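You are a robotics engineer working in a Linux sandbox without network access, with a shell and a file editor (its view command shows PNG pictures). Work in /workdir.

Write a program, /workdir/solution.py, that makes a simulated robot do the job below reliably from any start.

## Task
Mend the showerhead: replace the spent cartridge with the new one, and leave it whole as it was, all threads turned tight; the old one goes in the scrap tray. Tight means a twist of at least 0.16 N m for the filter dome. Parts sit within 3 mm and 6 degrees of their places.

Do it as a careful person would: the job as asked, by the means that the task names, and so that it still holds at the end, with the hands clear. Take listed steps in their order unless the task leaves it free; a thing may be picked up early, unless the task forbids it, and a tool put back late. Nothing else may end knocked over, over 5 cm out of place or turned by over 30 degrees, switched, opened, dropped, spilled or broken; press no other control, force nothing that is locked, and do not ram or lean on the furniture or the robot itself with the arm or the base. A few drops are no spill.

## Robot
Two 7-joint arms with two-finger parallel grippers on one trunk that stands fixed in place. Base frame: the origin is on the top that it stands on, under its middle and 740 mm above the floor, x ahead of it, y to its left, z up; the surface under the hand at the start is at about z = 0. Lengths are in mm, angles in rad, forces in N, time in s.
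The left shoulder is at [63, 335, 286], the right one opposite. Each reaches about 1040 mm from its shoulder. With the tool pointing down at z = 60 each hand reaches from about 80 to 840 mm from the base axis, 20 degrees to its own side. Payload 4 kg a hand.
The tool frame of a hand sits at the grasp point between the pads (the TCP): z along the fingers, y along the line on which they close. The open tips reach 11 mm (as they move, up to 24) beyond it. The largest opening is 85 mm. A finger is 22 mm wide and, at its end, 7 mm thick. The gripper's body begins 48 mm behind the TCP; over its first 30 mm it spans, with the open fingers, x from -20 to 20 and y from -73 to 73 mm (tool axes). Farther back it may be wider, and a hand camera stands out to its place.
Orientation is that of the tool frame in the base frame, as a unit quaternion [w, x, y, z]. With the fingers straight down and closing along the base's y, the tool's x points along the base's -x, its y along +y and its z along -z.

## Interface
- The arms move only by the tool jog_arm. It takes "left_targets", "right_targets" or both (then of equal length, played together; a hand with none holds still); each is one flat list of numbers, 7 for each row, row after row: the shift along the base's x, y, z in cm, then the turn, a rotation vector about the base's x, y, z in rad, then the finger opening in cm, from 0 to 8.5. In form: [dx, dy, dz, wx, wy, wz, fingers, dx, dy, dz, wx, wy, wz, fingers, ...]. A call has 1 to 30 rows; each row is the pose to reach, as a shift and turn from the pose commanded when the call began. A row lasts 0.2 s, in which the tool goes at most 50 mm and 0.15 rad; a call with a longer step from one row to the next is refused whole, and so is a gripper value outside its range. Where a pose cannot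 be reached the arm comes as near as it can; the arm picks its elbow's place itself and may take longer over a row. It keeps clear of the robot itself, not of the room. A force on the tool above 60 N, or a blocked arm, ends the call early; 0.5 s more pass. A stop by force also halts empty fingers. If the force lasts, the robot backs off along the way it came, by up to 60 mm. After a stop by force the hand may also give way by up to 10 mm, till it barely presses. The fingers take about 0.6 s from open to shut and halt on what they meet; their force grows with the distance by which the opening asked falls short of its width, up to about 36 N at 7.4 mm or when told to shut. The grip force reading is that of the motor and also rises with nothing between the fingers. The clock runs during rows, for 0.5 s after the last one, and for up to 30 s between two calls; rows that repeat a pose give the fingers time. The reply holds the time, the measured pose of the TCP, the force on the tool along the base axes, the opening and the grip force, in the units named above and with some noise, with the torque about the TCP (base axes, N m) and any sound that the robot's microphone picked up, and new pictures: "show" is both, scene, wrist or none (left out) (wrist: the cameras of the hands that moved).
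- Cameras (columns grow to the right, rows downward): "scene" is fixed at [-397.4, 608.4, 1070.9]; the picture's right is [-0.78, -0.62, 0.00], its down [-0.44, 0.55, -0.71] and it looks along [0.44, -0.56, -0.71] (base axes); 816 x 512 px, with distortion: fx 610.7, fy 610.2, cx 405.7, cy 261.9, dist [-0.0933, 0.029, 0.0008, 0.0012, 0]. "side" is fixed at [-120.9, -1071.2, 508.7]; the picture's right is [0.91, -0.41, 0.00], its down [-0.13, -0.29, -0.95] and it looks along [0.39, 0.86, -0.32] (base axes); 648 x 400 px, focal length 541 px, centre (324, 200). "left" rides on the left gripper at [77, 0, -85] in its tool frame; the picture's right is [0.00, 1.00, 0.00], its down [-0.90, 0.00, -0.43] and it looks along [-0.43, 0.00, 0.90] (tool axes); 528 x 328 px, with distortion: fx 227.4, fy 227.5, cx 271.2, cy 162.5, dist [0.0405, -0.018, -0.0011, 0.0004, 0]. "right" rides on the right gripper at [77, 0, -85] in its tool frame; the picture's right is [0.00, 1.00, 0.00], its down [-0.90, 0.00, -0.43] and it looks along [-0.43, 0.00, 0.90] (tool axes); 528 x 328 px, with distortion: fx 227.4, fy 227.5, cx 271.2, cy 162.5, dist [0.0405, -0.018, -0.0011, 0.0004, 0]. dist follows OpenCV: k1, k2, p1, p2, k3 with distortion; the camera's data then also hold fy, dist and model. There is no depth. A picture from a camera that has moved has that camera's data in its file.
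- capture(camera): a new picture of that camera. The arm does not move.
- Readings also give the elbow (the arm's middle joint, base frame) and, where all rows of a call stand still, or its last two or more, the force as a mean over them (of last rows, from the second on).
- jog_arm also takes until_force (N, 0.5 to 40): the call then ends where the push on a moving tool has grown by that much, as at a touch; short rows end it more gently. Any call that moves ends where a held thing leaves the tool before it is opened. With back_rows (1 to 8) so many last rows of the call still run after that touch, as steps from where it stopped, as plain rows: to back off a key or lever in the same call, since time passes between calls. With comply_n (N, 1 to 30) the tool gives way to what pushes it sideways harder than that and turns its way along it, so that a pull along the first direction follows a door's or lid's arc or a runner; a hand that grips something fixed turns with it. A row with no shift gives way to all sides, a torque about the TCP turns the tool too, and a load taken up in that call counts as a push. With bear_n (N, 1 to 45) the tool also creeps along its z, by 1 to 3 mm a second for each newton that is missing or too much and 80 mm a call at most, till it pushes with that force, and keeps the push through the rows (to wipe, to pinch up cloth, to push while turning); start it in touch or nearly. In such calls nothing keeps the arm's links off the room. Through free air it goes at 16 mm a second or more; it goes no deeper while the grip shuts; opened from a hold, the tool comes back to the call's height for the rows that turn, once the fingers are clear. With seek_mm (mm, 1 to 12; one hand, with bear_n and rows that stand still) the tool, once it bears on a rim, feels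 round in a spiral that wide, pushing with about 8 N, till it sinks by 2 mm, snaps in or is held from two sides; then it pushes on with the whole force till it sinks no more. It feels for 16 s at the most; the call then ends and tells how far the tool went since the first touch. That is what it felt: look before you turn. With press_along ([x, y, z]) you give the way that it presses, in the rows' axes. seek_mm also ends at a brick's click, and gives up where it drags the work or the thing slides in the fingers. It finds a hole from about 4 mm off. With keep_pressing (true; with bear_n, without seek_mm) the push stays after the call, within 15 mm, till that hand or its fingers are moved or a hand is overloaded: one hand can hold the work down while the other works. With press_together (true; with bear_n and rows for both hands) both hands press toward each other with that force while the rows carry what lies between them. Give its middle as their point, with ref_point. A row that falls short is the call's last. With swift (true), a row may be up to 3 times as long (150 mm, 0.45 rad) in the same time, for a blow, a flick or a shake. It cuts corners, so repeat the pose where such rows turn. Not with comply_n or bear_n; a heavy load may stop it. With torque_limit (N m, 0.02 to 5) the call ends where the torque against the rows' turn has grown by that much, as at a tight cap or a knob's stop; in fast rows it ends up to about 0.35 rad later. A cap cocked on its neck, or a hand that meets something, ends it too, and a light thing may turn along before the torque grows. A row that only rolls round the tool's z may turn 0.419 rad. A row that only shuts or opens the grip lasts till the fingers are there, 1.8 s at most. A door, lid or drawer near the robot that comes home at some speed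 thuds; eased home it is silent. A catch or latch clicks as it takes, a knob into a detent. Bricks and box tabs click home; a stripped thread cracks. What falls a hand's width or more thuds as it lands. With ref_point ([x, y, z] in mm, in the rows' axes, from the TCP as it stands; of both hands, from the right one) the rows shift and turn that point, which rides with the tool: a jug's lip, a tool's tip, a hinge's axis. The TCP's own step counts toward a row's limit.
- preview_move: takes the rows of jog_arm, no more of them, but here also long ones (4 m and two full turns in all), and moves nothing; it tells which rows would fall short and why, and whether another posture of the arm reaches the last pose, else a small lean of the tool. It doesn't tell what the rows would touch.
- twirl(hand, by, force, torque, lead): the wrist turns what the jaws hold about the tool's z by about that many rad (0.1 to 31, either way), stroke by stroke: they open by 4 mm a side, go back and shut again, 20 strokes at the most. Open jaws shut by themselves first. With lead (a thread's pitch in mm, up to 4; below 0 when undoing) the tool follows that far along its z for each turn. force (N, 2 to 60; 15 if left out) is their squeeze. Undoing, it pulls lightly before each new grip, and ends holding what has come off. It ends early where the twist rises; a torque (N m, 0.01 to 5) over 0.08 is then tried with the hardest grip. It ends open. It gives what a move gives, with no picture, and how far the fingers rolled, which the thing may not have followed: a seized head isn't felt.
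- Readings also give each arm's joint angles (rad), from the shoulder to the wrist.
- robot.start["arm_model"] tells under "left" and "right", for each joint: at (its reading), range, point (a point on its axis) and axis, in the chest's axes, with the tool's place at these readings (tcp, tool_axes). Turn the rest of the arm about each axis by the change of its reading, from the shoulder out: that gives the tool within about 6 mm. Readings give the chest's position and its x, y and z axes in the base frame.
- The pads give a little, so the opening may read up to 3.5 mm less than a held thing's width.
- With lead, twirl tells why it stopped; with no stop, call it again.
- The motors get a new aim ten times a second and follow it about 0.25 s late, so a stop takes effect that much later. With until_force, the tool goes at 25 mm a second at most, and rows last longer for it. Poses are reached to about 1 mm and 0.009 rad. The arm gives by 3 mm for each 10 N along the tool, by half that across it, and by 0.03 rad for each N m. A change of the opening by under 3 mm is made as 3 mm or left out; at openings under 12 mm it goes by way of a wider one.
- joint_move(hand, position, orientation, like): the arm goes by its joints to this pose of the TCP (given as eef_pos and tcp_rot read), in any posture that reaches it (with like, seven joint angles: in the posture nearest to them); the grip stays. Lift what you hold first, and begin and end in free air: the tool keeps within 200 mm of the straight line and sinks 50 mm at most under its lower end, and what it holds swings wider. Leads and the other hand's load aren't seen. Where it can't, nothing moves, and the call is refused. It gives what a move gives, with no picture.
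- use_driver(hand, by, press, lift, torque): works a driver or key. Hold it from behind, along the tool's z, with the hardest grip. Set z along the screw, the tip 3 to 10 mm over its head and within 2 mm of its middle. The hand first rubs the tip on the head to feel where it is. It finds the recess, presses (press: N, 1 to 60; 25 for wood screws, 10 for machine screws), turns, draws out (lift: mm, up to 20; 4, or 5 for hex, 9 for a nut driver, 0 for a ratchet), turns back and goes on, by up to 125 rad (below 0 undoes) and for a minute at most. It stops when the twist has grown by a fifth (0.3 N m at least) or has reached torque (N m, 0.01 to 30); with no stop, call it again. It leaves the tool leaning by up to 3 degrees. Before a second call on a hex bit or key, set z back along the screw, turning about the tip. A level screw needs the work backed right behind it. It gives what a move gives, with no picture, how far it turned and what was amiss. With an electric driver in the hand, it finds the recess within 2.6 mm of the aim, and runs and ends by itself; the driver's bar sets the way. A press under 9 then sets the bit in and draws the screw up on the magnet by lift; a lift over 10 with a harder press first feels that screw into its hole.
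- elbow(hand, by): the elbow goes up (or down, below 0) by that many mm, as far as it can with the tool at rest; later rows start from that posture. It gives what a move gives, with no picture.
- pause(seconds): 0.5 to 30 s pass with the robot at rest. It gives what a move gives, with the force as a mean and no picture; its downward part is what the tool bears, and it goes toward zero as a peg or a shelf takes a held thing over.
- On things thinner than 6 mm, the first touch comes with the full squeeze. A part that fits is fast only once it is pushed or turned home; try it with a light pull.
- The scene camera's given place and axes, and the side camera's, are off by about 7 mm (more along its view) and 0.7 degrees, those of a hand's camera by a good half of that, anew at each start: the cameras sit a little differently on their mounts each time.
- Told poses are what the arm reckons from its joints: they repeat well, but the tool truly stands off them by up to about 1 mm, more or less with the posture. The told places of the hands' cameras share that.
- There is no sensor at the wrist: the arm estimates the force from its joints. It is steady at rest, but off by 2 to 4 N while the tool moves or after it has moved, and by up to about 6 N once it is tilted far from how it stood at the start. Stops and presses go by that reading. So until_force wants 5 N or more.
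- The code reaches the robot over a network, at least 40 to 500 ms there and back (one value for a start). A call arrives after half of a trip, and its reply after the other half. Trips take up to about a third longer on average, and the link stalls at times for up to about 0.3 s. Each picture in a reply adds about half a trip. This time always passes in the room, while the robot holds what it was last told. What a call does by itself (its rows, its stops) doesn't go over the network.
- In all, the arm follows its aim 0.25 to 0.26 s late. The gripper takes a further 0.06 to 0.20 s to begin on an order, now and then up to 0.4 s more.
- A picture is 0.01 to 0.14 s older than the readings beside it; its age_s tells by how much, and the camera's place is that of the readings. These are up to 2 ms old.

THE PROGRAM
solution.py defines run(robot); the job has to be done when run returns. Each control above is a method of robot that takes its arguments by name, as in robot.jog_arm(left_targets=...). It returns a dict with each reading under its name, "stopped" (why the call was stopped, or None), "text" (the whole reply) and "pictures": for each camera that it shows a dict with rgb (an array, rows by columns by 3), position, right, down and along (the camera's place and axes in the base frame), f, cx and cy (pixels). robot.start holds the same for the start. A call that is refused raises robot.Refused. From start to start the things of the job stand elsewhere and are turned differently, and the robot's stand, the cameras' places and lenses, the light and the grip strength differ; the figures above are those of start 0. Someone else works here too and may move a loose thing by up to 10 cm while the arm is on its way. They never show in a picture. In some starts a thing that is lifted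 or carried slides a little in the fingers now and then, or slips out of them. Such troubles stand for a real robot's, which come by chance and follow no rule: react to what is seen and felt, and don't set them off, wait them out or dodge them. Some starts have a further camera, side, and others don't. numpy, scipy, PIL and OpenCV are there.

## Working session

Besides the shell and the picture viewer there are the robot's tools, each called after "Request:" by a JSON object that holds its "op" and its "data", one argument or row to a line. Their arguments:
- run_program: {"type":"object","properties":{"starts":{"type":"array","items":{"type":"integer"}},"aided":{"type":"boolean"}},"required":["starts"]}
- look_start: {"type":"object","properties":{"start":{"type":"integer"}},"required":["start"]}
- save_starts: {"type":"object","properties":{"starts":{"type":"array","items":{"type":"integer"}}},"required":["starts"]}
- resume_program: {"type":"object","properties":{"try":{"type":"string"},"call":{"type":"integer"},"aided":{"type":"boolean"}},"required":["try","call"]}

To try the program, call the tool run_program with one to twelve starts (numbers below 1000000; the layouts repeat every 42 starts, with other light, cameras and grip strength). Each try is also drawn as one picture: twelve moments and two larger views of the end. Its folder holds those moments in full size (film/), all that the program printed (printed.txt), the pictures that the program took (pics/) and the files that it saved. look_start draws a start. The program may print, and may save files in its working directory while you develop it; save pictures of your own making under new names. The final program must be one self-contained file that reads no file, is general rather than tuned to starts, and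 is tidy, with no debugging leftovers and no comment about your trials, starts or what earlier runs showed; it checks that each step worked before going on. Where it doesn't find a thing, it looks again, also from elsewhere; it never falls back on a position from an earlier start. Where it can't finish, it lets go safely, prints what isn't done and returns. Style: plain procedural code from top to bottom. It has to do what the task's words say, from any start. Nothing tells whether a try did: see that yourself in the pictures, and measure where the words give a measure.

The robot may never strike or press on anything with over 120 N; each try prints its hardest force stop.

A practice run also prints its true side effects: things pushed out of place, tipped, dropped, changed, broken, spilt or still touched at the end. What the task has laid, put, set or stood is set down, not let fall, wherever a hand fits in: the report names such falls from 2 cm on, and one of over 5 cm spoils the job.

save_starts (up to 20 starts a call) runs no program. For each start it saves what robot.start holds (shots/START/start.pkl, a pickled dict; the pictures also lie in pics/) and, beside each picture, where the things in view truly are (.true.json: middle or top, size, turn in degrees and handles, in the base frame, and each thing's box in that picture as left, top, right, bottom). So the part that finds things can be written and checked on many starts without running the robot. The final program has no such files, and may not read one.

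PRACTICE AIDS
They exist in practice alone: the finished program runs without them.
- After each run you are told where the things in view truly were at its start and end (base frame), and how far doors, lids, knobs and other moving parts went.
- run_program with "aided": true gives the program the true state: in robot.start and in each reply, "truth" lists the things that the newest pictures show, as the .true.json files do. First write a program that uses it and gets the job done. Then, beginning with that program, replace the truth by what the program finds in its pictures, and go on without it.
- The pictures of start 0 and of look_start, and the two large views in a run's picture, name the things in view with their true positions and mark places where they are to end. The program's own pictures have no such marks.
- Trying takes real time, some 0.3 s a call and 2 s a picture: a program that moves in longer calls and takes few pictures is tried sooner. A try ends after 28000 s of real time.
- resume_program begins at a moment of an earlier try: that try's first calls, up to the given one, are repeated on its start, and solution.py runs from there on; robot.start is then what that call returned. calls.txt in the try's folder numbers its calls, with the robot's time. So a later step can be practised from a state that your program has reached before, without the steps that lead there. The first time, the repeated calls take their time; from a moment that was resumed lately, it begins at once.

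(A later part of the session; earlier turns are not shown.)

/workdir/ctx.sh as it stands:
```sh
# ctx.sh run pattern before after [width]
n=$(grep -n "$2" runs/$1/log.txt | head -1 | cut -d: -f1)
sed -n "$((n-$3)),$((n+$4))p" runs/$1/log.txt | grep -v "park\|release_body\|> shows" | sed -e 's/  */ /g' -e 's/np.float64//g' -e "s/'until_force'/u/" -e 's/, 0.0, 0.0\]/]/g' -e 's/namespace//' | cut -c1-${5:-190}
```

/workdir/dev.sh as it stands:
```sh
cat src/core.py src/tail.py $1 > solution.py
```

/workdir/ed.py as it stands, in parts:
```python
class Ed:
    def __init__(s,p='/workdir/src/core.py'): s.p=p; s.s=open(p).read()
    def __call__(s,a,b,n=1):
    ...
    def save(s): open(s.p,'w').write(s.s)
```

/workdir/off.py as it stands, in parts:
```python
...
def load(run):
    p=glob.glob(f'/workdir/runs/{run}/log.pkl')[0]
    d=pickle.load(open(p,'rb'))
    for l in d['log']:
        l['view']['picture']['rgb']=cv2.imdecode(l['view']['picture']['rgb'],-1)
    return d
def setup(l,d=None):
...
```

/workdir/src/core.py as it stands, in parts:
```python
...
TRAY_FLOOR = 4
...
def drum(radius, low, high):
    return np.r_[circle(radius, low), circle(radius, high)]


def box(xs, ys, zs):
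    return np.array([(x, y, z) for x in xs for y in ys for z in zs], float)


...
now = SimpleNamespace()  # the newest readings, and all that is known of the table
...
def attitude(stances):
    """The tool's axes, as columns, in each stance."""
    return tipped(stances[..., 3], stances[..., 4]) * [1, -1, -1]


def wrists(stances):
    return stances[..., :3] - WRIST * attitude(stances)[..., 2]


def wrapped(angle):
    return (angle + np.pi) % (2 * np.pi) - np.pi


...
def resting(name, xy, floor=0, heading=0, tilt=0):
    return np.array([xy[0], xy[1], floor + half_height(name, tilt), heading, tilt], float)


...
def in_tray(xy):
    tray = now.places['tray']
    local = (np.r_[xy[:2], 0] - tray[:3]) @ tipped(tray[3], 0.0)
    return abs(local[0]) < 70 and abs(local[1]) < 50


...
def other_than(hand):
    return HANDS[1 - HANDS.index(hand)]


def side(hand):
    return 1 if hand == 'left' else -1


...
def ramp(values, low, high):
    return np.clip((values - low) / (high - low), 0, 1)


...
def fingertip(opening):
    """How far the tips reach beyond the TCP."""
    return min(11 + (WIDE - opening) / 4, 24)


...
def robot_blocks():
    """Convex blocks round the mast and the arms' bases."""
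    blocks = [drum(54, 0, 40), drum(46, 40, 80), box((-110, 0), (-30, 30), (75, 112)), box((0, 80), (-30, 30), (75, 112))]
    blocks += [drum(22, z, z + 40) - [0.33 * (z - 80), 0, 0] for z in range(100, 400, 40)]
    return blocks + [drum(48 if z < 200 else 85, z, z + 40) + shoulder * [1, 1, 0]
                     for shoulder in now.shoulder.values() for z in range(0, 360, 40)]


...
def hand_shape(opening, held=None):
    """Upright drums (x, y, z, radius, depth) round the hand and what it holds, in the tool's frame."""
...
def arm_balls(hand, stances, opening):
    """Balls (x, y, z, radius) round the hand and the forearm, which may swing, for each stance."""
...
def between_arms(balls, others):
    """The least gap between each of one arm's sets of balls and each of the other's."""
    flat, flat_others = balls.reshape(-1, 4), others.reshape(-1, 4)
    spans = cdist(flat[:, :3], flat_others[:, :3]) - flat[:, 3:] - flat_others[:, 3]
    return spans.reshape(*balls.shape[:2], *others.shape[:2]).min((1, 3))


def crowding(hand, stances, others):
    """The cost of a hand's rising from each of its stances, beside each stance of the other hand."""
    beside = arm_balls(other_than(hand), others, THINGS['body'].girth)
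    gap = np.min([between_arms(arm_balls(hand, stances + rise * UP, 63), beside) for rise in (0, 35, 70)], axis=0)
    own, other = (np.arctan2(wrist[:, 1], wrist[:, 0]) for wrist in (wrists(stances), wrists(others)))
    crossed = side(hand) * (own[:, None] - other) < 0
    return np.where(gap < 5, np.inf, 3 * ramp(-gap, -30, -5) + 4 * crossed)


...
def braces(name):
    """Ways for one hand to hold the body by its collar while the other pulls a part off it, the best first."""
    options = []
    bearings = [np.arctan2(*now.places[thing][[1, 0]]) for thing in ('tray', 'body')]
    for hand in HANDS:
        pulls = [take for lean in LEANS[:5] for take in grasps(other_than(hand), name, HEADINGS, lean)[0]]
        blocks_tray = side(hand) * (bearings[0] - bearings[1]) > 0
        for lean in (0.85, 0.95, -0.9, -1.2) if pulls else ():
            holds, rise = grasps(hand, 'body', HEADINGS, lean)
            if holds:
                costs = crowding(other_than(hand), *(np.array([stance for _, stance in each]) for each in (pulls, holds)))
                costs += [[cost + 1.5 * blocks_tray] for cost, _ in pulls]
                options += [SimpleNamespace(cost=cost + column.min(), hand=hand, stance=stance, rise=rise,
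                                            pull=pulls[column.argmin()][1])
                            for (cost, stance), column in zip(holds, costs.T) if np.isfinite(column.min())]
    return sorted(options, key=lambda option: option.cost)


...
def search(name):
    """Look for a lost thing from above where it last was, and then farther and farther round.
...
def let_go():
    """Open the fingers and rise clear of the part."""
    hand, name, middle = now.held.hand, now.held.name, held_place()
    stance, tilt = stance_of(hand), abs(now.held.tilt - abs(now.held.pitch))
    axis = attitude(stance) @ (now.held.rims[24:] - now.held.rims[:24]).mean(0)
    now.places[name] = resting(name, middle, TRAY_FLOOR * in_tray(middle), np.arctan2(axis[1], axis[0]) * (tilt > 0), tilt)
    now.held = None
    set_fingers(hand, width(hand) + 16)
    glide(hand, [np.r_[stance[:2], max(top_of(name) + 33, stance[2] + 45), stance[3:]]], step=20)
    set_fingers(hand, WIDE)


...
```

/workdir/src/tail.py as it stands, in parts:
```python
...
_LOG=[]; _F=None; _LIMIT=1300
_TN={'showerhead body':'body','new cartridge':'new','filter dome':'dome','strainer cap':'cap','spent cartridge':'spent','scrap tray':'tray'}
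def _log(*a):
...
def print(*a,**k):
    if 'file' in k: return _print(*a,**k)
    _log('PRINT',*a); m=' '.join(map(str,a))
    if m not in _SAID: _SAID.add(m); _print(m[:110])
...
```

```bash
cd /workdir && cat > t31.py <<'EOF'
from off import *
import os,re
from scipy.spatial.distance import cdist
def fing(st,opening):
    half,tip=opening/2,C.fingertip(opening)
    P=np.array([(x,s*y,z) for x in np.linspace(-11,11,9) for y in (half,half+3.5,half+7) for s in (1,-1) for z in np.linspace(tip-38,tip,16)])
    return P@C.attitude(st).T+st[:3]
def balls(st,opening,extra):
    sh=C.hand_shape(opening)[:,:4]
    if extra:
        half,tip=opening/2,C.fingertip(opening)
        sh=np.r_[sh,[(x,s*(half+4),tip-18,6) for x in (-6,6) for s in (1,-1)]]
    return np.c_[sh[:,:3]@C.attitude(st).T+st[:3],sh[:,3]][None]
res=[]
for run in sorted(r for r in os.listdir('runs') if r[:3] in ('026','029','030','031','032')):
    last={}; hold=None
    L=open(f'runs/{run}/log.txt').read().split('\n')
    for i,l in enumerate(L):
        m=re.search(r'jog_ ([lr]) \d+ (?:\{.*?\})? *\[([^\]]*)\]',l)
        if m: last[m.group(1)]=np.array(m.group(2).split(),float); lh=m.group(1)
        if '< hold_body True' in l: hold=last[lh]
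        m=re.search(r"< plan_move namespace\(hand='(\w+)', grasp=array\(\[([^\]]*)\]",l)
        if m and hold is not None:
            g=np.array(m.group(2).split(','),float)
            met=any('met something' in x for x in L[i:i+16])
            res.append((cdist(fing(g,63),fing(hold,56)).min(),C.between_arms(balls(g,63,0),balls(hold,56,0))[0,0],C.between_arms(balls(g,63,1),balls(hold,56,1))[0,0],run,met,C.wrapped(g[3]-hold[3]),g[4],hold[4],hold[2]))
            hold=None
res.sort(key=lambda r:r[0])
for r in res[:22]: print('%.1f old %.1f new %.1f %s %s dh %.2f lean %.2f / %.2f z %.0f'%r)
print(len(res), np.percentile([r[0] for r in res],[25,50,75]))
EOF
python3 t31.py
```

```text
1.9 old 5.2 new 5.2 031_start172 False dh -2.88 lean 0.30 / 0.85 z 52
2.0 old 5.0 new 5.0 031_start178 False dh 2.88 lean 0.30 / 0.85 z 52
2.0 old 5.4 new 5.4 030_start155 True dh -2.88 lean 0.30 / 0.85 z 52
2.0 old 5.1 new 5.1 031_start170 False dh -0.26 lean -0.30 / 0.86 z 52
2.1 old 5.2 new 5.2 029_start146 False dh -2.88 lean 0.30 / 0.85 z 52
2.1 old 5.1 new 5.1 029_start142 False dh -0.26 lean -0.30 / 0.85 z 52
2.2 old 5.3 new 5.3 031_start179 False dh 0.27 lean -0.30 / 0.85 z 52
2.2 old 5.0 new 5.0 032_start170 False dh 2.87 lean 0.30 / 0.85 z 52
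2.2 old 5.1 new 5.1 031_start151 False dh -2.87 lean 0.30 / 0.85 z 52
2.2 old 5.0 new 5.0 026_start79 False dh -0.27 lean -0.30 / 0.85 z 52
2.3 old 5.2 new 5.2 026_start71 False dh 0.27 lean -0.30 / 0.85 z 52
2.3 old 5.2 new 5.2 032_start176 False dh 2.89 lean 0.30 / 0.85 z 52
2.3 old 5.6 new 5.6 032_start200 False dh 0.26 lean -0.30 / 0.85 z 52
2.4 old 5.1 new 5.1 032_start176 True dh -0.25 lean -0.30 / 0.85 z 52
2.8 old 5.7 new 5.7 031_start176 False dh -0.25 lean -0.30 / 0.85 z 51
2.8 old 5.5 new 5.5 030_start155 True dh 0.26 lean -0.30 / 0.86 z 51
3.1 old 5.9 new 5.9 032_start173 False dh -2.87 lean 0.30 / 0.86 z 51
3.5 old 6.2 new 6.2 032_start163 False dh -2.88 lean 0.30 / 0.95 z 52
3.8 old 6.3 new 6.3 032_start186 False dh -2.89 lean 0.30 / 0.94 z 52
4.1 old 6.8 new 6.8 030_start168 False dh 2.88 lean 0.30 / 0.94 z 51
4.3 old 6.9 new 6.9 030_start156 False dh 0.26 lean -0.30 / 0.94 z 51
4.3 old 6.7 new 6.7 030_start153 False dh 2.88 lean 0.30 / 0.95 z 51
67 [3.34 5.11 8.05]
```

```bash
cd /workdir && cat > t32.py <<'EOF'
from off import *
import os,re
from multiprocessing import Pool
from scipy.spatial.distance import cdist
C.stance_of=lambda h: np.array([350,C.side(h)*400,360,0,0.]); C.width=lambda h:85
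def fing(st,opening):
    half,tip=opening/2,C.fingertip(opening)
    P=np.array([(x,s*y,z) for x in np.linspace(-11,11,9) for y in (half,half+3.5,half+7) for s in (1,-1) for z in np.linspace(tip-38,tip,16)])
    return P@C.attitude(st).T+st[:3]
def mk(cost):
  def crowding(hand, stances, others):
    beside = C.arm_balls(C.other_than(hand), others, 56)
    gap = np.min([C.between_arms(C.arm_balls(hand, stances + rise * C.UP, 63), beside) for rise in (0, 35, 70)], axis=0)
    own, other = (np.arctan2(wrist[:, 1], wrist[:, 0]) for wrist in (C.wrists(stances), C.wrists(others)))
    crossed = C.side(hand) * (own[:, None] - other) < 0
    return np.where(gap < 5, np.inf, cost(gap) + 4 * crossed)
  return crowding
V=[mk(lambda g:3*C.ramp(-g,-30,-5)), mk(lambda g:3*C.ramp(-g,-30,-5)+3*C.ramp(-g,-9,-5))]
def one(run):
    d=load(run); idx=None
    for l in open(f'runs/{run}/log.txt'):
        m=re.search(r'OBS#(\d+)',l)
        if m: idx=int(m.group(1))
        if '< hold_body True' in l:
            setup(d['log'][idx],d); now.tried=[]; now.stack=['spent']; now.held=None; now.lost=set()
            a=''
            for v in V:
                C.crowding=v
                b=C.braces('spent')
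                if b:
                    b=b[0]; g=min(cdist(fing(b.pull,o),fing(b.stance,56)).min() for o in (63,52,41))
                    a+=f" c{b.cost:4.1f} g{g:4.1f} {b.pull[4]:+.1f}/{b.stance[4]:+.2f}|"
            return (int(run[9:])%42,a)
if __name__=='__main__':
    runs=sorted(r for r in os.listdir('runs') if r[:3] in ('029','030','031'))
    res=sorted(x for x in Pool(2).map(one,runs) if x)
    for i in range(0,len(res),2): print('   '.join(f'L{r[0]:<2} {r[1]}' for r in res[i:i+2]))
EOF
python3 t32.py
```

```text
L0   c 8.7 g 3.3 -0.3/+0.95| c 8.7 g 3.3 -0.3/+0.95|   L1   c 7.4 g 0.7 -0.3/+0.85| c 7.6 g 3.9 -0.6/+0.85|
L2   c 7.1 g 1.1 -0.3/+0.85| c 7.6 g 3.3 -0.3/+0.95|   L3   c 7.8 g 0.7 +0.3/+0.85| c 8.1 g 3.3 +0.3/+0.95|
L4   c15.5 g 2.4 -0.3/+0.95| c17.1 g 2.4 -0.3/+0.95|   L6   c11.2 g 1.1 +0.3/+0.85| c12.2 g 3.3 +0.3/+0.95|
L7   c 7.7 g 0.7 -0.3/+0.85| c 8.5 g 3.9 -0.6/+0.85|   L8   c11.8 g 2.2 +0.6/+0.85| c14.7 g 2.2 +0.6/+0.85|
L9   c 8.0 g 3.3 -0.3/+0.95| c 8.0 g 3.3 -0.3/+0.95|   L10  c 9.9 g 1.1 -0.3/+0.85| c11.2 g 3.9 +0.6/+0.85|
L11  c 9.9 g 0.7 +0.3/+0.85| c10.2 g 3.3 +0.3/+0.95|   L12  c 8.1 g 1.1 +0.3/+0.85| c11.1 g 1.1 +0.3/+0.85|
L13  c 7.4 g 0.7 -0.3/+0.85| c 7.6 g 3.3 -0.3/+0.95|   L14  c 7.3 g 0.7 -0.3/+0.85| c 7.7 g 3.9 -0.6/+0.85|
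L15  c 9.7 g 0.7 -0.3/+0.85| c11.2 g 3.3 -0.3/+0.95|   L16  c 9.1 g 1.1 -0.3/+0.85| c11.8 g 3.3 +0.3/+0.95|
L17  c 9.3 g 0.7 +0.3/+0.85| c 9.7 g 3.9 +0.6/+0.85|   L18  c11.8 g 0.7 +0.3/+0.85| c13.3 g 0.7 +0.3/+0.85|
L19  c 7.3 g 1.1 -0.3/+0.85| c 8.5 g 3.3 -0.3/+0.95|   L20  c12.6 g 1.1 +0.3/+0.85| c14.5 g 2.4 +0.3/+0.95|
L21  c 6.0 g 1.1 -0.3/+0.85| c 6.2 g 3.3 -0.3/+0.95|   L22  c 7.8 g 3.3 -0.3/+0.95| c 7.8 g 3.3 -0.3/+0.95|
L23  c10.1 g 0.7 +0.3/+0.85| c10.5 g 3.9 +0.6/+0.85|   L23  c10.1 g 0.7 +0.3/+0.85| c10.5 g 3.9 +0.6/+0.85|
L24  c 6.4 g 0.7 +0.3/+0.85| c 6.8 g 3.9 +0.6/+0.85|   L25  c10.8 g 0.7 +0.3/+0.85| c11.1 g 3.3 +0.3/+0.95|
L25  c10.8 g 0.7 +0.3/+0.85| c11.1 g 3.3 +0.3/+0.95|   L26  c 7.6 g 1.1 -0.3/+0.85| c 8.7 g 3.3 -0.3/+0.95|
L27  c 9.1 g 3.3 -0.3/+0.95| c 9.1 g 3.3 -0.3/+0.95|   L28  c 6.5 g 3.3 -0.3/+0.95| c 6.5 g 3.3 -0.3/+0.95|
L29  c 8.0 g 1.1 -0.3/+0.85| c 8.3 g 3.3 -0.3/+0.95|   L30  c 9.4 g 2.4 -0.3/+0.95| c10.2 g 3.3 +0.3/+0.95|
L31  c 7.0 g 3.3 +0.3/+0.95| c 7.0 g 3.3 +0.3/+0.95|   L32  c13.2 g 1.1 -0.3/+0.85| c13.4 g 4.0 +0.3/-1.20|
L33  c11.1 g 3.3 -0.3/+0.95| c11.1 g 3.3 -0.3/+0.95|
```

```bash
cd /workdir && cat ed.py && cat > e40.py <<'EOF'
import re
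from ed import Ed
rep=Ed()
rep("3 * ramp(-gap, -30, -5) + 4 * crossed)", "np.interp(gap, (5, 9, 30), (6, 2.5, 0)) + 4 * crossed)")
rep("""    blocks = [drum(54, 0, 40), drum(46, 40, 80), box((-110, 0), (-30, 30), (75, 112)), box((0, 80), (-30, 30), (75, 112))]
""","""    blocks = [drum(54, 0, 40), drum(46, 40, 80)] + [box(xs, (-30, 30), (75, 112)) for xs in ((-110, 0), (0, 80))]
""")
rep("""                costs = crowding(other_than(hand), *(np.array([stance for _, stance in each]) for each in (pulls, holds)))
""","""                pulling, holding = (np.array([stance for _, stance in takes]) for takes in (pulls, holds))
                costs = crowding(other_than(hand), pulling, holding)
""")
rep("""pull=pulls[column.argmin()][1])""","""pull=pulling[column.argmin()])""")
rep("""    now.places[name] = resting(name, middle, TRAY_FLOOR * in_tray(middle), np.arctan2(axis[1], axis[0]) * (tilt > 0), tilt)
""","""    heading = np.arctan2(axis[1], axis[0]) if tilt else 0
    now.places[name] = resting(name, middle, TRAY_FLOOR * in_tray(middle), heading, tilt)
""")
rep.save()
s=open('src/core.py').read()
s=s.replace("'new'","NEW").replace("'spent'","SPENT")
s=s.replace("WHOLE = [NEW,","NEW, SPENT = 'new cartridge', 'spent cartridge'\nWHOLE = [NEW,")
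open('src/core.py','w').write(s)
t=open('src/tail.py').read()
t=t.replace("'new cartridge':'new'","'new cartridge':NEW").replace("'spent cartridge':'spent'","'spent cartridge':SPENT")
open('src/tail.py','w').write(t)
EOF
python3 e40.py && grep -n "NEW\|SPENT" src/core.py | cut -c1-150 && awk 'length>120{print FNR": "length}' src/core.py; python3 -c "import ast;ast.parse(open('/workdir/src/core.py').read())"
```

```text
class Ed:
    def __init__(s,p='/workdir/src/core.py'): s.p=p; s.s=open(p).read()
    def __call__(s,a,b,n=1):
        assert s.s.count(a)==n,(s.s.count(a),a); s.s=s.s.replace(a,b)
    def between(s,a,b,new):
        assert s.s.count(a)==1,(s.s.count(a),a); i=s.s.index(a); j=s.s.index(b,i+1); s.s=s.s[:i]+new+s.s[j:]
    def save(s): open(s.p,'w').write(s.s)
24:NEW, SPENT = 'new cartridge', 'spent cartridge'
25:WHOLE = [NEW, 'cap', 'dome']  # the parts of the mended showerhead, from below
72:    NEW: SimpleNamespace(colour='white', **CARTRIDGE),
73:    SPENT: SimpleNamespace(colour='brown', **CARTRIDGE),
1001:    lanes = [(*body[:2], *now.places[end][:2], 20, 0) for end in (NEW, 'tray') if end != name]
1006:             + 2 * (SPENT in now.stack and name != SPENT) * ramp(-apart(spots, body), -200, -150)
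1023:    if name == SPENT:
1096:    for name in ('tray', 'body', NEW):
1126:    for proud in range(0, 33, 4) if name in (NEW, SPENT) else [0]:
1142:    return now.stack == {SPENT: [], NEW: [], 'cap': now.stack[:1], 'dome': now.stack[:2]}.get(name)
1371:    if name == NEW:
1374:        stand_still(hand, 3, bear_n=14 if name == NEW else 8, seek_mm=5)
1386:    stack, now.stack = now.stack, [SPENT]
1388:        return plan(SPENT, *arguments)
1396:    if np.isfinite(cost) and SPENT in now.stack:
1446:    stance = first_workable(hand, *grasps(hand, NEW, HEADINGS, 0))
1451:    stance = look_before(NEW, hand, stance, 50)
1454:    home = np.r_[stance[:2], THINGS[NEW].seat + THINGS[NEW].height + fingertip(0), stance[3:]]
1461:            now.secured.add(NEW)
1462:            now.proud.pop(NEW, 0)
1465:    count_askew(NEW)
1474:    fast = name in now.stack and name not in now.askew and (name == SPENT or name in now.stuck)
1689:    unopened = SPENT in now.stack
1692:              if name != SPENT and (unopened or name in now.askew)]
1693:    if unopened or SPENT in now.lost or not in_tray(now.places[SPENT]):
1694:        steps.append(('put the spent cartridge in the scrap tray', bring, (SPENT, 'tray')))
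1695:    finish = {NEW: ('press the new cartridge home', press_home, ()), 'dome': ('screw the dome tight', tighten, ())}
1722:                lose(SPENT)
1739:        places={}, lost=set(), in_doubt=False, stack=[SPENT, 'cap', 'dome'],
```

```bash
cd /workdir && sh dev.sh && python3 -c "import solution"
```

```text
(no output)
```

Request:
{"op": "run_program", "data": {
  "starts": [222,223,224,225,226,227,228,229,230,231,232,233],
  "aided": true
}}

```text
start 222: the program ran to its end; ended at 723 s after 371 calls; force stops 0; side effects: none; picture: runs/034_start222/film.png
truly, at the start (base frame, mm): showerhead body middle [8.0, -178.0, 31.0], turned -109.0 degrees; new cartridge middle [225.0, -433.0, 33.0], turned 129.0 degrees; filter dome middle [8.0, -178.0, 94.0], turned -109.0 degrees; shower scrap top [179.0, -153.0, 4.0], turned -111.0 degrees; leaflet middle [388.0, -90.0, 133.0], turned -88.0 degrees
truly, at the end (base frame, mm): showerhead body middle [20.0, -150.0, 31.0], turned -124.0 degrees; new cartridge middle [20.0, -150.0, 61.0], turned -7.0 degrees; filter dome middle [20.0, -150.0, 94.0], turned -52.0 degrees; spent cartridge middle [179.0, -156.0, 37.0], turned -48.0 degrees; shower scrap top [179.0, -153.0, 4.0], turned -111.0 degrees
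The showerhead is mended.

start 223: the program ran to its end; ended at 633 s after 407 calls; force stops 0; side effects: none; picture: runs/034_start223/film.png
truly, at the start (base frame, mm): showerhead body middle [221.0, 301.0, 31.0], turned -128.0 degrees; new cartridge middle [21.0, 115.0, 33.0], turned -136.0 degrees; filter dome middle [221.0, 301.0, 94.0], turned -128.0 degrees; shower scrap top [185.0, 565.0, 4.0], turned -51.0 degrees; leaflet middle [464.0, 234.0, 133.0], turned -97.0 degrees; scrap tray middle [185.0, 565.0, 15.0], turned -51.0 degrees
truly, at the end (base frame, mm): showerhead body middle [222.0, 305.0, 31.0], turned -131.0 degrees; new cartridge middle [222.0, 305.0, 61.0], turned -92.0 degrees; filter dome middle [222.0, 305.0, 94.0], turned -13.0 degrees; spent cartridge middle [187.0, 566.0, 37.0], turned -23.0 degrees; shower scrap top [185.0, 565.0, 4.0], turned -51.0 degrees; scrap tray middle [185.0, 565.0, 15.0], turned -51.0 degrees
the cap slipped out of the fingers
the new cartridge slipped out of the fingers
the new cartridge is no longer between the fingers
The showerhead is mended.

start 224: the program ran to its end; ended at 612 s after 407 calls; force stops 0; side effects: none; picture: runs/034_start224/film.png
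truly, at the start (base frame, mm): showerhead body middle [294.0, 304.0, 31.0], turned -124.0 degrees; new cartridge middle [99.0, 224.0, 33.0], turned 125.0 degrees; filter dome middle [294.0, 304.0, 94.0], turned -124.0 degrees; shower scrap top [425.0, 534.0, 4.0], turned -157.0 degrees; leaflet middle [533.0, 180.0, 133.0], turned -127.0 degrees; scrap tray middle [425.0, 534.0, 15.0], turned -157.0 degrees
truly, at the end (base frame, mm): showerhead body middle [296.0, 303.0, 31.0], turned -132.0 degrees; new cartridge middle [296.0, 303.0, 61.0], turned 176.0 degrees; filter dome middle [296.0, 303.0, 94.0], turned -47.0 degrees; spent cartridge middle [427.0, 535.0, 37.0], turned 172.0 degrees; shower scrap top [425.0, 534.0, 4.0], turned -157.0 degrees
the left arm fell short: out of reach
the spent cartridge slipped out of the fingers
the new cartridge is no longer between the fingers
The showerhead is mended.

start 225: the program ran to its end; ended at 551 s after 308 calls; force stops 0; side effects: none; picture: runs/034_start225/film.png
truly, at the start (base frame, mm): showerhead body middle [231.0, 41.0, 31.0], turned -52.0 degrees; new cartridge middle [57.0, -84.0, 33.0], turned -120.0 degrees; filter dome middle [231.0, 41.0, 94.0], turned -52.0 degrees; shower scrap top [217.0, 227.0, 4.0], turned -75.0 degrees; leaflet middle [496.0, 18.0, 133.0], turned -95.0 degrees; scrap tray middle [217.0, 227.0, 15.0], turned -75.0 degrees
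truly, at the end (base frame, mm): showerhead body middle [231.0, 40.0, 31.0], turned -50.0 degrees; new cartridge middle [231.0, 40.0, 61.0], turned -18.0 degrees; filter dome middle [231.0, 40.0, 94.0], turned 14.0 degrees; spent cartridge middle [210.0, 249.0, 37.0], turned -81.0 degrees; shower scrap top [217.0, 227.0, 4.0], turned -75.0 degrees
The showerhead is mended.

start 226: the program ran to its end; ended at 525 s after 328 calls; force stops 0; side effects: none; picture: runs/034_start226/film.png
truly, at the start (base frame, mm): showerhead body middle [222.0, -8.0, 31.0], turned -81.0 degrees; new cartridge middle [124.0, -254.0, 33.0], turned -18.0 degrees; filter dome middle [222.0, -8.0, 94.0], turned -81.0 degrees; shower scrap top [250.0, 210.0, 4.0], turned -97.0 degrees; leaflet middle [465.0, 87.0, 133.0], turned -97.0 degrees; scrap tray middle [250.0, 210.0, 15.0], turned -97.0 degrees
truly, at the end (base frame, mm): showerhead body middle [223.0, -8.0, 31.0], turned -83.0 degrees; new cartridge middle [223.0, -8.0, 61.0], turned -74.0 degrees; filter dome middle [223.0, -8.0, 94.0], turned 3.0 degrees; spent cartridge middle [254.0, 210.0, 37.0], turned 113.0 degrees
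the new cartridge slipped out of the fingers
The showerhead is mended.

start 227: the program ran to its end; ended at 556 s after 328 calls; force stops 0; side effects: none; picture: runs/034_start227/film.png
truly, at the start (base frame, mm): showerhead body middle [103.0, -148.0, 31.0], turned -146.0 degrees; new cartridge middle [248.0, -148.0, 33.0], turned 66.0 degrees; filter dome middle [103.0, -148.0, 94.0], turned -146.0 degrees; shower scrap top [231.0, 33.0, 4.0], turned -70.0 degrees; leaflet middle [446.0, -16.0, 133.0], turned -91.0 degrees; scrap tray middle [231.0, 33.0, 15.0], turned -70.0 degrees
truly, at the end (base frame, mm): showerhead body middle [104.0, -150.0, 31.0], turned -147.0 degrees; new cartridge middle [104.0, -150.0, 61.0], turned 79.0 degrees; filter dome middle [104.0, -150.0, 94.0], turned -33.0 degrees; spent cartridge middle [232.0, 35.0, 37.0], turned -100.0 degrees; shower scrap top [231.0, 33.0, 4.0], turned -70.0 degrees
The showerhead is mended.

start 228: the program ran to its end; ended at 746 s after 495 calls; force stops 0; side effects: none; picture: runs/034_start228/film.png
truly, at the start (base frame, mm): showerhead body middle [144.0, -50.0, 31.0], turned -61.0 degrees; new cartridge middle [100.0, -228.0, 33.0], turned 149.0 degrees; filter dome middle [144.0, -50.0, 94.0], turned -61.0 degrees; shower scrap top [106.0, 122.0, 4.0], turned -85.0 degrees; leaflet middle [452.0, -19.0, 133.0], turned -110.0 degrees
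truly, at the end (base frame, mm): showerhead body middle [147.0, -51.0, 31.0], turned -61.0 degrees; new cartridge middle [100.0, -228.0, 33.0], turned 149.0 degrees; strainer cap middle [220.0, -270.0, 7.0], turned -60.0 degrees; filter dome middle [280.0, 130.0, 42.0], turned -154.0 degrees; spent cartridge middle [147.0, -51.0, 87.0], turned -62.0 degrees; shower scrap top [106.0, 122.0, 4.0], turned -85.0 degrees
the spent cartridge slipped out of the fingers
the fingers did not close on the body
Stopped: the hands have no room to work on the showerhead. Not done: put the spent cartridge in the scrap tray

start 229: the program ran to its end; ended at 571 s after 312 calls; force stops 0; side effects: none; picture: runs/034_start229/film.png
truly, at the start (base frame, mm): showerhead body middle [195.0, 330.0, 31.0], turned 55.0 degrees; new cartridge middle [32.0, 172.0, 33.0], turned -137.0 degrees; filter dome middle [195.0, 330.0, 94.0], turned 55.0 degrees; shower scrap top [196.0, 16.0, 4.0], turned 122.0 degrees; scrap tray middle [196.0, 16.0, 15.0], turned 122.0 degrees
truly, at the end (base frame, mm): showerhead body middle [197.0, 336.0, 31.0], turned 47.0 degrees; new cartridge middle [197.0, 336.0, 61.0], turned 154.0 degrees; filter dome middle [197.0, 336.0, 94.0], turned -152.0 degrees; spent cartridge middle [195.0, 15.0, 37.0], turned 116.0 degrees; shower scrap top [196.0, 16.0, 4.0], turned 122.0 degrees; leaflet middle [-168.0, 367.0, 133.0], turned 76.0 degrees
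The showerhead is mended.

start 230: the program ran to its end; ended at 539 s after 305 calls; force stops 0; side effects: none; picture: runs/034_start230/film.png
truly, at the start (base frame, mm): showerhead body middle [224.0, -44.0, 31.0], turned -127.0 degrees; new cartridge middle [235.0, -164.0, 33.0], turned -158.0 degrees; filter dome middle [224.0, -44.0, 94.0], turned -127.0 degrees; shower scrap top [110.0, 175.0, 4.0], turned -84.0 degrees; leaflet middle [430.0, -135.0, 133.0], turned -92.0 degrees; scrap tray middle [110.0, 175.0, 15.0], turned -84.0 degrees
truly, at the end (base frame, mm): showerhead body middle [224.0, -46.0, 31.0], turned -121.0 degrees; new cartridge middle [224.0, -46.0, 61.0], turned -158.0 degrees; filter dome middle [224.0, -46.0, 94.0], turned -25.0 degrees; spent cartridge middle [116.0, 155.0, 37.0], turned -111.0 degrees; shower scrap top [110.0, 175.0, 4.0], turned -84.0 degrees
The showerhead is mended.

start 231: the program ran to its end; ended at 550 s after 321 calls; force stops 0; side effects: none; picture: runs/034_start231/film.png
truly, at the start (base frame, mm): showerhead body middle [220.0, -243.0, 31.0], turned -63.0 degrees; new cartridge middle [99.0, -44.0, 33.0], turned -116.0 degrees; filter dome middle [220.0, -243.0, 94.0], turned -63.0 degrees; shower scrap top [210.0, 161.0, 4.0], turned -118.0 degrees; leaflet middle [458.0, 4.0, 133.0], turned -78.0 degrees
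truly, at the end (base frame, mm): showerhead body middle [222.0, -249.0, 31.0], turned -72.0 degrees; new cartridge middle [222.0, -249.0, 61.0], turned -141.0 degrees; filter dome middle [222.0, -249.0, 94.0], turned 45.0 degrees; spent cartridge middle [210.0, 159.0, 37.0], turned 58.0 degrees; shower scrap top [210.0, 161.0, 4.0], turned -118.0 degrees
The showerhead is mended.

start 232: the program ran to its end; ended at 516 s after 314 calls; force stops 0; side effects: none; picture: runs/034_start232/film.png
truly, at the start (base frame, mm): showerhead body middle [204.0, -58.0, 31.0], turned -127.0 degrees; new cartridge middle [209.0, -267.0, 33.0], turned 1.0 degrees; filter dome middle [204.0, -58.0, 94.0], turned -127.0 degrees; shower scrap top [156.0, 143.0, 4.0], turned -83.0 degrees; leaflet middle [492.0, 7.0, 133.0], turned -84.0 degrees
truly, at the end (base frame, mm): showerhead body middle [204.0, -59.0, 31.0], turned -130.0 degrees; new cartridge middle [204.0, -59.0, 61.0], turned -30.0 degrees; filter dome middle [204.0, -59.0, 94.0], turned 11.0 degrees; spent cartridge middle [161.0, 118.0, 37.0], turned -23.0 degrees; shower scrap top [156.0, 143.0, 4.0], turned -83.0 degrees
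The showerhead is mended.

start 233: the program ran to its end; ended at 692 s after 430 calls; force stops 0; side effects: none; picture: runs/034_start233/film.png
truly, at the start (base frame, mm): showerhead body middle [31.0, 171.0, 31.0], turned -114.0 degrees; new cartridge middle [107.0, -29.0, 33.0], turned 151.0 degrees; filter dome middle [31.0, 171.0, 94.0], turned -114.0 degrees; shower scrap top [183.0, 133.0, 4.0], turned -82.0 degrees; leaflet middle [430.0, 150.0, 133.0], turned -82.0 degrees; scrap tray middle [183.0, 133.0, 15.0], turned -82.0 degrees
truly, at the end (base frame, mm): showerhead body middle [31.0, 137.0, 31.0], turned -125.0 degrees; new cartridge middle [31.0, 137.0, 61.0], turned -145.0 degrees; strainer cap middle [31.0, 137.0, 91.0], turned -140.0 degrees; filter dome middle [31.0, 137.0, 94.0], turned -23.0 degrees; spent cartridge middle [185.0, 130.0, 37.0], turned -113.0 degrees; shower scrap top [183.0, 133.0, 4.0], turned -82.0 degrees
the new cartridge is no longer between the fingers
the dome is not seen to sit in its seat
The showerhead is mended.
```

```bash
cd /workdir && sed -i "s/-e 's\/namespace\/\/'/-e 's\/namespace\/\/' -e 's\/ cartridge\/\/g'/" ctx.sh && sh ctx.sh 034_start228 "slipped out" 22 110 210
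```

```text
[ 273.8] jog_ l 3 [151.4 -44.9 51. 0.78 0.95] w 54.4 F [-0.2, 2.1, -0.8] Mz 0.49 e -94 
[ 273.8] < hold_body True 1.5s
[ 273.8] > plan_move spent tray
[ 273.8] preview failed {'right': [111.18, 130.68, 65.77, 0.79, 0.3]} right hand would fall short: row 22, 23, 24, 25, 26, 27, 28, 29, 30 (row 22: the arm would meet the other arm; short by 5.0 mm and 0.017 rad
[ 273.8] preview failed {'right': [110.68, 151.63, 65.77, -0.26, 0.3]} right hand would fall short: row 25, 26, 27, 28, 29, 30 (row 25: the arm would meet the other arm; short by 22.0 mm and 0.0 rad; no clear p
[ 273.8] < plan_move None 2.8s
[ 273.8] > plan_move spent table
[ 273.8] < plan_move (hand='right', grasp=array([142.02, -52.99, 89.27, 3.67, 0.3 ]), rise=45, pitch=0, goal='table') 1.1s
[ 273.8] > take spent
[ 283.2] jog_ r 20 [ 242.9 -514.9 251.4 0.85 0.15] w 63.2 F [1.1, -0.3, -0.8] Mz 0.02 e -16 
[ 288.0] jog_ r 20 [150.5 -90.6 170.3 3.45 0.28] w 63.2 F [-0.1, 0.0, -0.1] Mz -0.02 e -18 
[ 289.0] jog_ r 2 [142.1 -53.7 134.5 3.66 0.3 ] w 63.2 F [-0.1, 0.1, 0.5] Mz -0.04 e -46 
[ 289.0] OBS#23 r body body[145.6, -50.9, 31.0] err[0.6, 0.1] tilt0 lost stack ['spent'] 0.1s
[ 289.0] < shows_seated True 0.1s
[ 291.4] jog_ r 7 {u: 10} [142.5 -53.1 101.2 3.66 0.3 ] w 63.2 F [-0.1, -0.5, 1.2] Mz 0.04 e -52 
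[ 292.6] jog_ r 3 {u: 10} [141.8 -53. 90.3 3.67 0.31] w 63.6 F [-1.3, -0.2, 2.3] Mz 0.06 e -51 
[ 292.6] OBS#24 r None body[145.6, -50.9, 31.0] err[0.6, 0.1] tilt0 lost stack ['spent'] 0.1s
[ 294.9] jog_ r 3 [141.3 -53. 90.5 3.67 0.31] w 40.7 F [-0.8, 0.2, 4.6] Mz -0.12 e -51 
[ 299.1] > lose spent
[ 299.1] < lose None 0.0s
[ 299.1] jog_ r 17 [141.9 -52.5 153.4 3.67 0.31] w 31.9 F [-0.7, -0.4, -0.1] Mz -0.15 e -37 stopped in row 17 (right hand): the held thing left the tool; the comm
[ 299.1] PRINT the spent slipped out of the fingers
[ 299.1] > recover
[ 301.2] paus l 0 {'seconds': 1.5} [151.7 -44.3 50.8 0.78 0.95] w 54.0 F [-1.0, 3.4, -1.9] Mz 0.4 e -94 
[ 302.6] jog_ r 3 [141.8 -52.7 153.3 3.67 0.31] w 52.1 F [-0.7, -0.4, -0.1] Mz -0.16 e -37 
[ 303.8] jog_ r 2 [141.7 -52.6 200.5 3.67 0.31] w 52.1 F [0.2, 0.4, -0.1] Mz -0.22 e -5 
[ 305.4] jog_ l 3 [151.7 -44.3 50.7 0.78 0.95] w 77.9 F [-0.9, 2.9, -2.0] Mz 0.48 e -94 
[ 310.3] jog_ r 20 [ 316.9 -321.3 275.9 1.09 0.16] w 52.1 F [0.2, -0.5, -0.7] Mz 0.02 e -6 
[ 315.0] jog_ r 20 [ 39.2 -587.5 353. -1.49 0.02] w 52.1 F [0.1, -0.5, -1.4] Mz -0.02 e -76 
[ 316.0] jog_ r 2 [ 9.9 -615.5 360.1 -1.74 -0. ] w 52.1 F [1.6, -0.3, -1.1] Mz 0.0 e -48 
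[ 317.2] elbo l 0 {'by': 300} [151.7 -44.3 50.8 0.78 0.95] w 77.9 F [1.1, 2.1, -1.5] Mz 0.3 e -66 left hand out of reach, approached as far as the arm can: row 1
[ 318.7] jog_ l 4 [151.9 -44.1 171. 0.78 0.94] w 77.9 F [0.1, 1.7, -3.5] Mz 0.11 e -51 
[ 318.7] < recover None 0.2s
[ 318.7] > search spent
[ 322.5] jog_ l 15 [145.4 -51.2 209.2 -0.78 0. ] w 84.8 F [0.3, 0.5, -1.3] Mz -0.05 e -18 
[ 322.5] OBS#25 l spent body[146.0, -50.4, 31.0] err[-0.0, -0.4] tilt0 dome[283.3, 131.0, 41.5] err[3.3, 1.0] tilt0 new[99.7, -230.0, 33.0] err[-0.3, -2.0] tilt0 tray[108.2, 128.5, 15.0, -1.5, 0.0] err[2.2, 6.5
[ 322.5] < shows_seated True 0.1s
[ 322.5] < search None 0.3s
[ 322.5] > inspect
[ 324.8] jog_ l 5 [146.6 -49.7 210.3 -1.31 0. ] w 84.8 F [-0.8, -1.3, -1.1] Mz 0.0 e -10 
[ 324.8] OBS#26 l body body[146.3, -50.5, 31.0] err[0.3, -0.5] tilt0 tray[108.2, 126.2, 15.0, -1.5, 0.0] err[2.2, 4.2] tilt0 lost stack ['spent'] 0.2s
[ 324.8] < shows_seated True 0.1s
[ 324.8] < inspect None 0.3s
[ 324.8] > hold_body spent tray
[ 324.8] > plan_brace spent tray
[ 328.7] jog_ l 13 [332.4 430.2 359.9 0.35 0. ] w 84.8 F [-1.2, -1.5, -0.6] Mz 0.03 e 67 
[ 330.6] elbo l 0 {'by': 300} [332.3 429.6 359.7 0.34 0. ] w 84.8 F [0.0, -1.1, -0.5] Mz -0.01 e 27 left hand out of reach, approached as far as the arm can: row 1
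[ 332.7] jog_ r 1 [ 9.9 -616.6 360. -1.74 0. ] w 52.1 F [0.5, 0.1, -0.2] Mz 0.0 e -45 
[ 334.5] jog_ l 1 [332.5 429.7 359.9 0.35 -0.01] w 84.8 F [0.2, 0.1, 0.0] Mz -0.01 e 30 
[ 335.8] jog_ r 1 [ 9.9 -615. 358.9 -1.75 0. ] w 52.1 F [-0.8, -0.6, -0.1] Mz -0.04 e -47 
[ 335.8] < plan_brace None 2.6s
[ 335.8] < hold_body False 2.6s
[ 335.8] > shift_body
[ 341.4] jog_ l 17 [147.1 -50.9 150.8 -0.78 0. ] w 77.9 F [1.2, 0.9, -0.1] Mz 0.03 e 37 
[ 341.4] OBS#27 l body body[145.8, -50.8, 31.0] err[-0.2, -0.8] tilt0 dome[283.3, 131.0, 41.5] err[3.3, 1.0] tilt0 new[99.2, -230.6, 33.0] err[-0.8, -2.6] tilt0 tray[108.2, 128.5, 15.0, -1.5, 0.0] err[2.2, 6.5]
[ 345.2] jog_ l 14 {u: 10} [145.1 -50.9 83.1 -0.78 0. ] w 77.9 F [-1.0, 0.3, 1.4] Mz 0.16 e 39 
[ 346.4] jog_ l 3 {u: 10} [146.2 -50.3 72.4 -0.78 0. ] w 77.9 F [-2.2, -0.8, 2.5] Mz 0.09 e 38 
[ 346.4] OBS#28 l None body[146.1, -50.2, 31.0] err[0.1, -0.2] tilt0 lost stack ['spent'] 0.1s
[ 348.3] jog_ l 3 [146. -50.6 73.1 -0.79 -0. ] w 47.2 F [-0.7, 0.6, 4.2] Mz 0.06 e 39 
[ 348.3] > lose body
[ 348.3] < lose None 0.0s
[ 348.3] PRINT the fingers did not close on the body
[ 348.3] > recover
[ 350.5] paus l 0 {'seconds': 1.5} [146. -50.6 73.1 -0.79 -0. ] w 47.2 F [-0.8, 0.6, 4.2] Mz 0.06 e 39 
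[ 352.3] jog_ l 3 [145.9 -50.7 73.1 -0.79 0. ] w 67.2 F [-0.4, -0.4, -0.5] Mz 0.04 e 39 
[ 354.0] jog_ l 4 [146.1 -50.5 199.3 -0.79 -0. ] w 67.2 F [0.1, -0.6, -1.0] Mz 0.07 e 34 
[ 354.0] < recover None 0.0s
[ 354.0] > search body
[ 356.6] jog_ l 9 [146.1 -50.2 209.3 -1.83 -0. ] w 85.3 F [-0.8, 0.3, -1.1] Mz -0.06 e 59 
[ 356.6] OBS#29 l body body[146.5, -50.8, 31.0] err[0.5, -0.8] tilt0 dome[283.3, 130.2, 41.5] err[3.3, 0.2] tilt0 tray[106.0, 126.2, 15.0, -1.5, 0.0] err[0.0, 4.2] tilt0 lost stack ['spent'] 0.1s
[ 356.6] < search None 0.2s
[ 356.6] > inspect
[ 358.7] jog_ l 5 [146.2 -50.6 209.8 -2.36 0. ] w 85.3 F [-0.5, -0.4, -1.5] Mz 0.04 e 75 
[ 358.7] OBS#30 l body body[147.2, -50.9, 31.0] err[1.2, -0.9] tilt0 cap[219.9, -272.8, 7.0] err[-0.1, -2.8] tilt0 dome[283.3, 131.7, 41.5] err[3.3, 1.7] tilt0 tray[106.0, 125.5, 15.0, -1.5, 0.0] err[0.0, 3.5] 
[ 358.7] < shows_seated True 0.1s
[ 358.7] < inspect None 0.3s
[ 358.7] > hold_body spent tray
[ 358.7] > plan_brace spent tray
[ 360.5] elbo l 0 {'by': 300} [146.5 -51. 210.4 -2.35 0. ] w 85.3 F [-0.1, -0.7, 0.4] Mz -0.03 e 44 left hand out of reach, approached as far as the arm can: row 1
[ 365.3] jog_ l 20 [323.3 407.6 352.3 0.22 0. ] w 85.3 F [-0.5, -2.0, -0.8] Mz -0.09 e 26 
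[ 366.1] jog_ l 1 [332.7 428.8 360.3 0.35 0. ] w 85.3 F [-0.4, 0.1, -0.3] Mz -0.05 e 19 
[ 368.2] jog_ r 1 [ 9.6 -615.2 360.5 -1.74 0. ] w 52.1 F [0.1, -0.4, -0.2] Mz -0.09 e -47 
```

```bash
cd /workdir && sh ctx.sh 034_start224 "PRINT the left arm fell" 8 3 330; echo; sh ctx.sh 034_start224 "PRINT the spent" 6 16 200; echo ; sh ctx.sh 034_start233 "PRINT the dome is not" 14 24 200
```

```text
[ 210.3] > hold_body spent tray
[ 210.3] > plan_brace spent tray
[ 210.3] < plan_brace (cost=(7.72640407548189), hand='left', stance=array([298.42, 309.82, 51.76, 1.05, 0.85]), rise=(75.23517275467893), pull=array([290.91, 296.81, 89.51, 1.05, -0.55])) 0.6s
[ 212.7] jog_ l 18 [239.5 -48.4 65.7 -0.78 -0. ] w 78.5 F [0.0, 0.7, -0.1] Mz -0.05 e 42 left hand out of reach, approached as far as the arm can: row 1 (row 1: the arm would meet the other arm; short by 30.0 mm and 0.0
[ 212.7] PRINT the left arm fell short: out of reach
[ 212.7] > recover
[ 214.8] paus l 0 {'seconds': 1.5} [239.5 -48.4 65.8 -0.78 -0. ] w 78.5 F [0.1, 0.6, 0.0] Mz -0.05 e 42 
[ 216.1] jog_ l 3 [239.7 -48.5 66. -0.78 0. ] w 85.2 F [1.1, 1.1, 0.8] Mz -0.12 e 41 

[ 282.6] jog_ l 3 {u: 10} [297.7 168.8 57.4 1.57 0. ] w 63.6 F [-0.1, 0.4, 1.4] Mz -0.01 e -46 
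[ 282.6] OBS#29 l None spent[297.7, 168.9, 33.0] err[0.7, -0.1] tilt0 lost stack [] 0.1s
[ 284.9] jog_ l 3 [297.6 168.8 57.8 1.57 0. ] w 40.8 F [-0.4, 0.3, 1.1] Mz 0.07 e -46 
[ 286.3] > lose spent
[ 286.3] < lose None 0.0s
[ 286.3] jog_ l 3 [297.4 169.6 87.8 1.57 0. ] w 29.5 F [0.5, 1.7, -1.0] Mz -0.1 e -52 stopped in row 3 (left hand): the held thing left the tool; the comman
[ 286.3] PRINT the spent slipped out of the fingers
[ 286.3] > recover
[ 288.4] paus l 0 {'seconds': 1.5} [297.4 169.6 87.8 1.57 0. ] w 32.9 F [0.3, 1.7, -1.0] Mz -0.1 e -52 
[ 289.9] jog_ l 3 [297.4 169.6 87.7 1.57 0. ] w 52.8 F [0.5, 1.9, -0.9] Mz -0.11 e -52 
[ 291.4] jog_ l 4 [297.8 169.5 200.4 1.57 0. ] w 52.8 F [-0.8, 0.7, -1.1] Mz -0.09 e -16 
[ 291.4] < recover None 0.0s
[ 291.4] > search spent
[ 293.4] jog_ l 4 [318.1 249.8 192.8 1.31 0.4 ] w 85.2 F [0.2, 0.1, 2.1] Mz -0.18 e -31 
[ 293.4] OBS#30 l spent cap[240.7, -51.0, 7.0] err[0.7, -1.0] tilt0 dome[219.4, 87.1, 41.5] err[-0.6, -2.9] tilt0 new[97.2, 223.7, 33.0] err[-1.8, -0.3] tilt0 spent[297.2, 168.4, 33.0] err[1.2, 1.4] t
[ 293.4] < search None 0.2s
[ 293.4] > inspect

[ 519.0] > insert
[ 521.8] jog_ r 10 [ 31.2 132.1 172.4 1.57 -0. ] w 54.9 F [0.2, -0.7, -1.3] Mz 0.13 e -19 
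[ 521.8] OBS#53 r body body[31.6, 132.6, 31.0] err[0.6, -1.4] tilt0 spent[185.6, 130.3, 37.0] err[0.6, 0.3] tilt0 tray[184.5, 134.0, 15.0, -1.4, 0.0] err[1.5, 1.0] tilt0 lost stack ['new', 'cap'] 0.1s
[ 524.1] jog_ r 7 {u: 6} [ 31.5 132.9 146.7 1.57 0. ] w 54.9 F [-0.5, -0.5, 1.4] Mz 0.04 e -19 
[ 525.3] jog_ r 3 {u: 6} [ 31.7 133. 139.6 1.58 0. ] w 54.9 F [0.3, -1.5, 0.7] Mz 0.08 e -20 
[ 529.7] jog_ r 18 {u: 6} [ 31.6 132.8 93.4 1.57 -0. ] w 54.9 F [0.4, 0.4, 0.7] Mz 0.05 e -21 stopped in row 18 (right hand): the force on the tool changed by as mu
[ 531.3] jog_ r 3 [ 31.8 132.6 93.3 1.57 -0. ] w 71.2 F [0.8, 0.3, 0.0] Mz 0.08 e -23 
[ 532.9] jog_ r 4 [ 31.3 132.5 173.1 1.57 -0. ] w 71.2 F [-0.5, -0.7, -0.7] Mz -0.08 e -22 
[ 534.3] jog_ r 3 [ 31.4 132.5 173. 1.57 -0. ] w 85.2 F [-0.4, -0.7, -0.7] Mz -0.09 e -21 
[ 534.3] OBS#55 r body body[32.0, 132.6, 31.0] err[1.0, -0.4] tilt0 spent[185.4, 130.4, 37.0] err[0.4, 0.4] tilt0 tray[184.5, 134.0, 15.0, -1.4, 0.0] err[1.5, 1.0] tilt0 lost stack ['new', 'cap', 'dom
[ 534.3] < shows_seated False 0.0s
[ 534.3] PRINT the dome is not seen to sit in its seat
[ 534.3] > recover
[ 536.8] paus r 0 {'seconds': 1.5} [ 31.3 132.5 173. 1.57 -0. ] w 85.2 F [-0.5, -0.7, -0.7] Mz -0.08 e -22 
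[ 538.0] jog_ r 3 [ 31.3 132.5 173. 1.57 -0. ] w 85.2 F [-0.5, -0.7, -0.7] Mz -0.08 e -22 
[ 539.8] jog_ r 1 [ 32.1 131.9 199.2 1.57 -0. ] w 85.2 F [-1.5, -1.0, 0.0] Mz 0.05 e -21 
[ 539.8] < recover None 0.0s
[ 539.8] > inspect
[ 540.7] jog_ r 1 [ 31.2 132.6 210.5 1.57 -0. ] w 85.2 F [0.1, -1.2, -1.0] Mz -0.06 e -21 
[ 540.7] OBS#56 r body body[31.8, 133.0, 31.0] err[0.8, 0.0] tilt0 spent[185.3, 130.7, 37.0] err[0.3, 0.7] tilt0 tray[184.5, 134.0, 15.0, -1.4, 0.0] err[1.5, 1.0] tilt0 lost stack ['new', 'cap', 'dome
[ 540.7] < shows_seated True 0.0s
[ 540.7] < inspect None 0.2s
[ 540.7] > tighten
[ 540.7] > straddle
[ 542.1] jog_ r 2 [ 32.7 133.7 166.9 1.64 0. ] w 76.0 F [0.9, -0.2, 0.0] Mz 0.01 e -26 
[ 542.1] OBS#57 r body body[31.8, 132.8, 31.0] err[0.8, -0.2] tilt0 spent[185.3, 130.4, 37.0] err[0.3, 0.4] tilt0 tray[184.5, 134.0, 15.0, -1.4, 0.0] err[1.5, 1.0] tilt0 lost stack ['new', 'cap', 'dom
[ 542.1] < straddle [(0.13178756546727222), (3.131787565467272)] 0.2s
[ 545.1] jog_ r 4 [ 32. 133.1 166.7 3.13 -0. ] w 76.0 F [-0.5, -0.4, 1.0] Mz 0.02 e -210 
[ 548.5] jog_ r 10 {u: 10} [ 32.6 133.8 117.5 3.13 0. ] w 76.0 F [-0.1, -1.7, 0.0] Mz 0.09 e -213 
```

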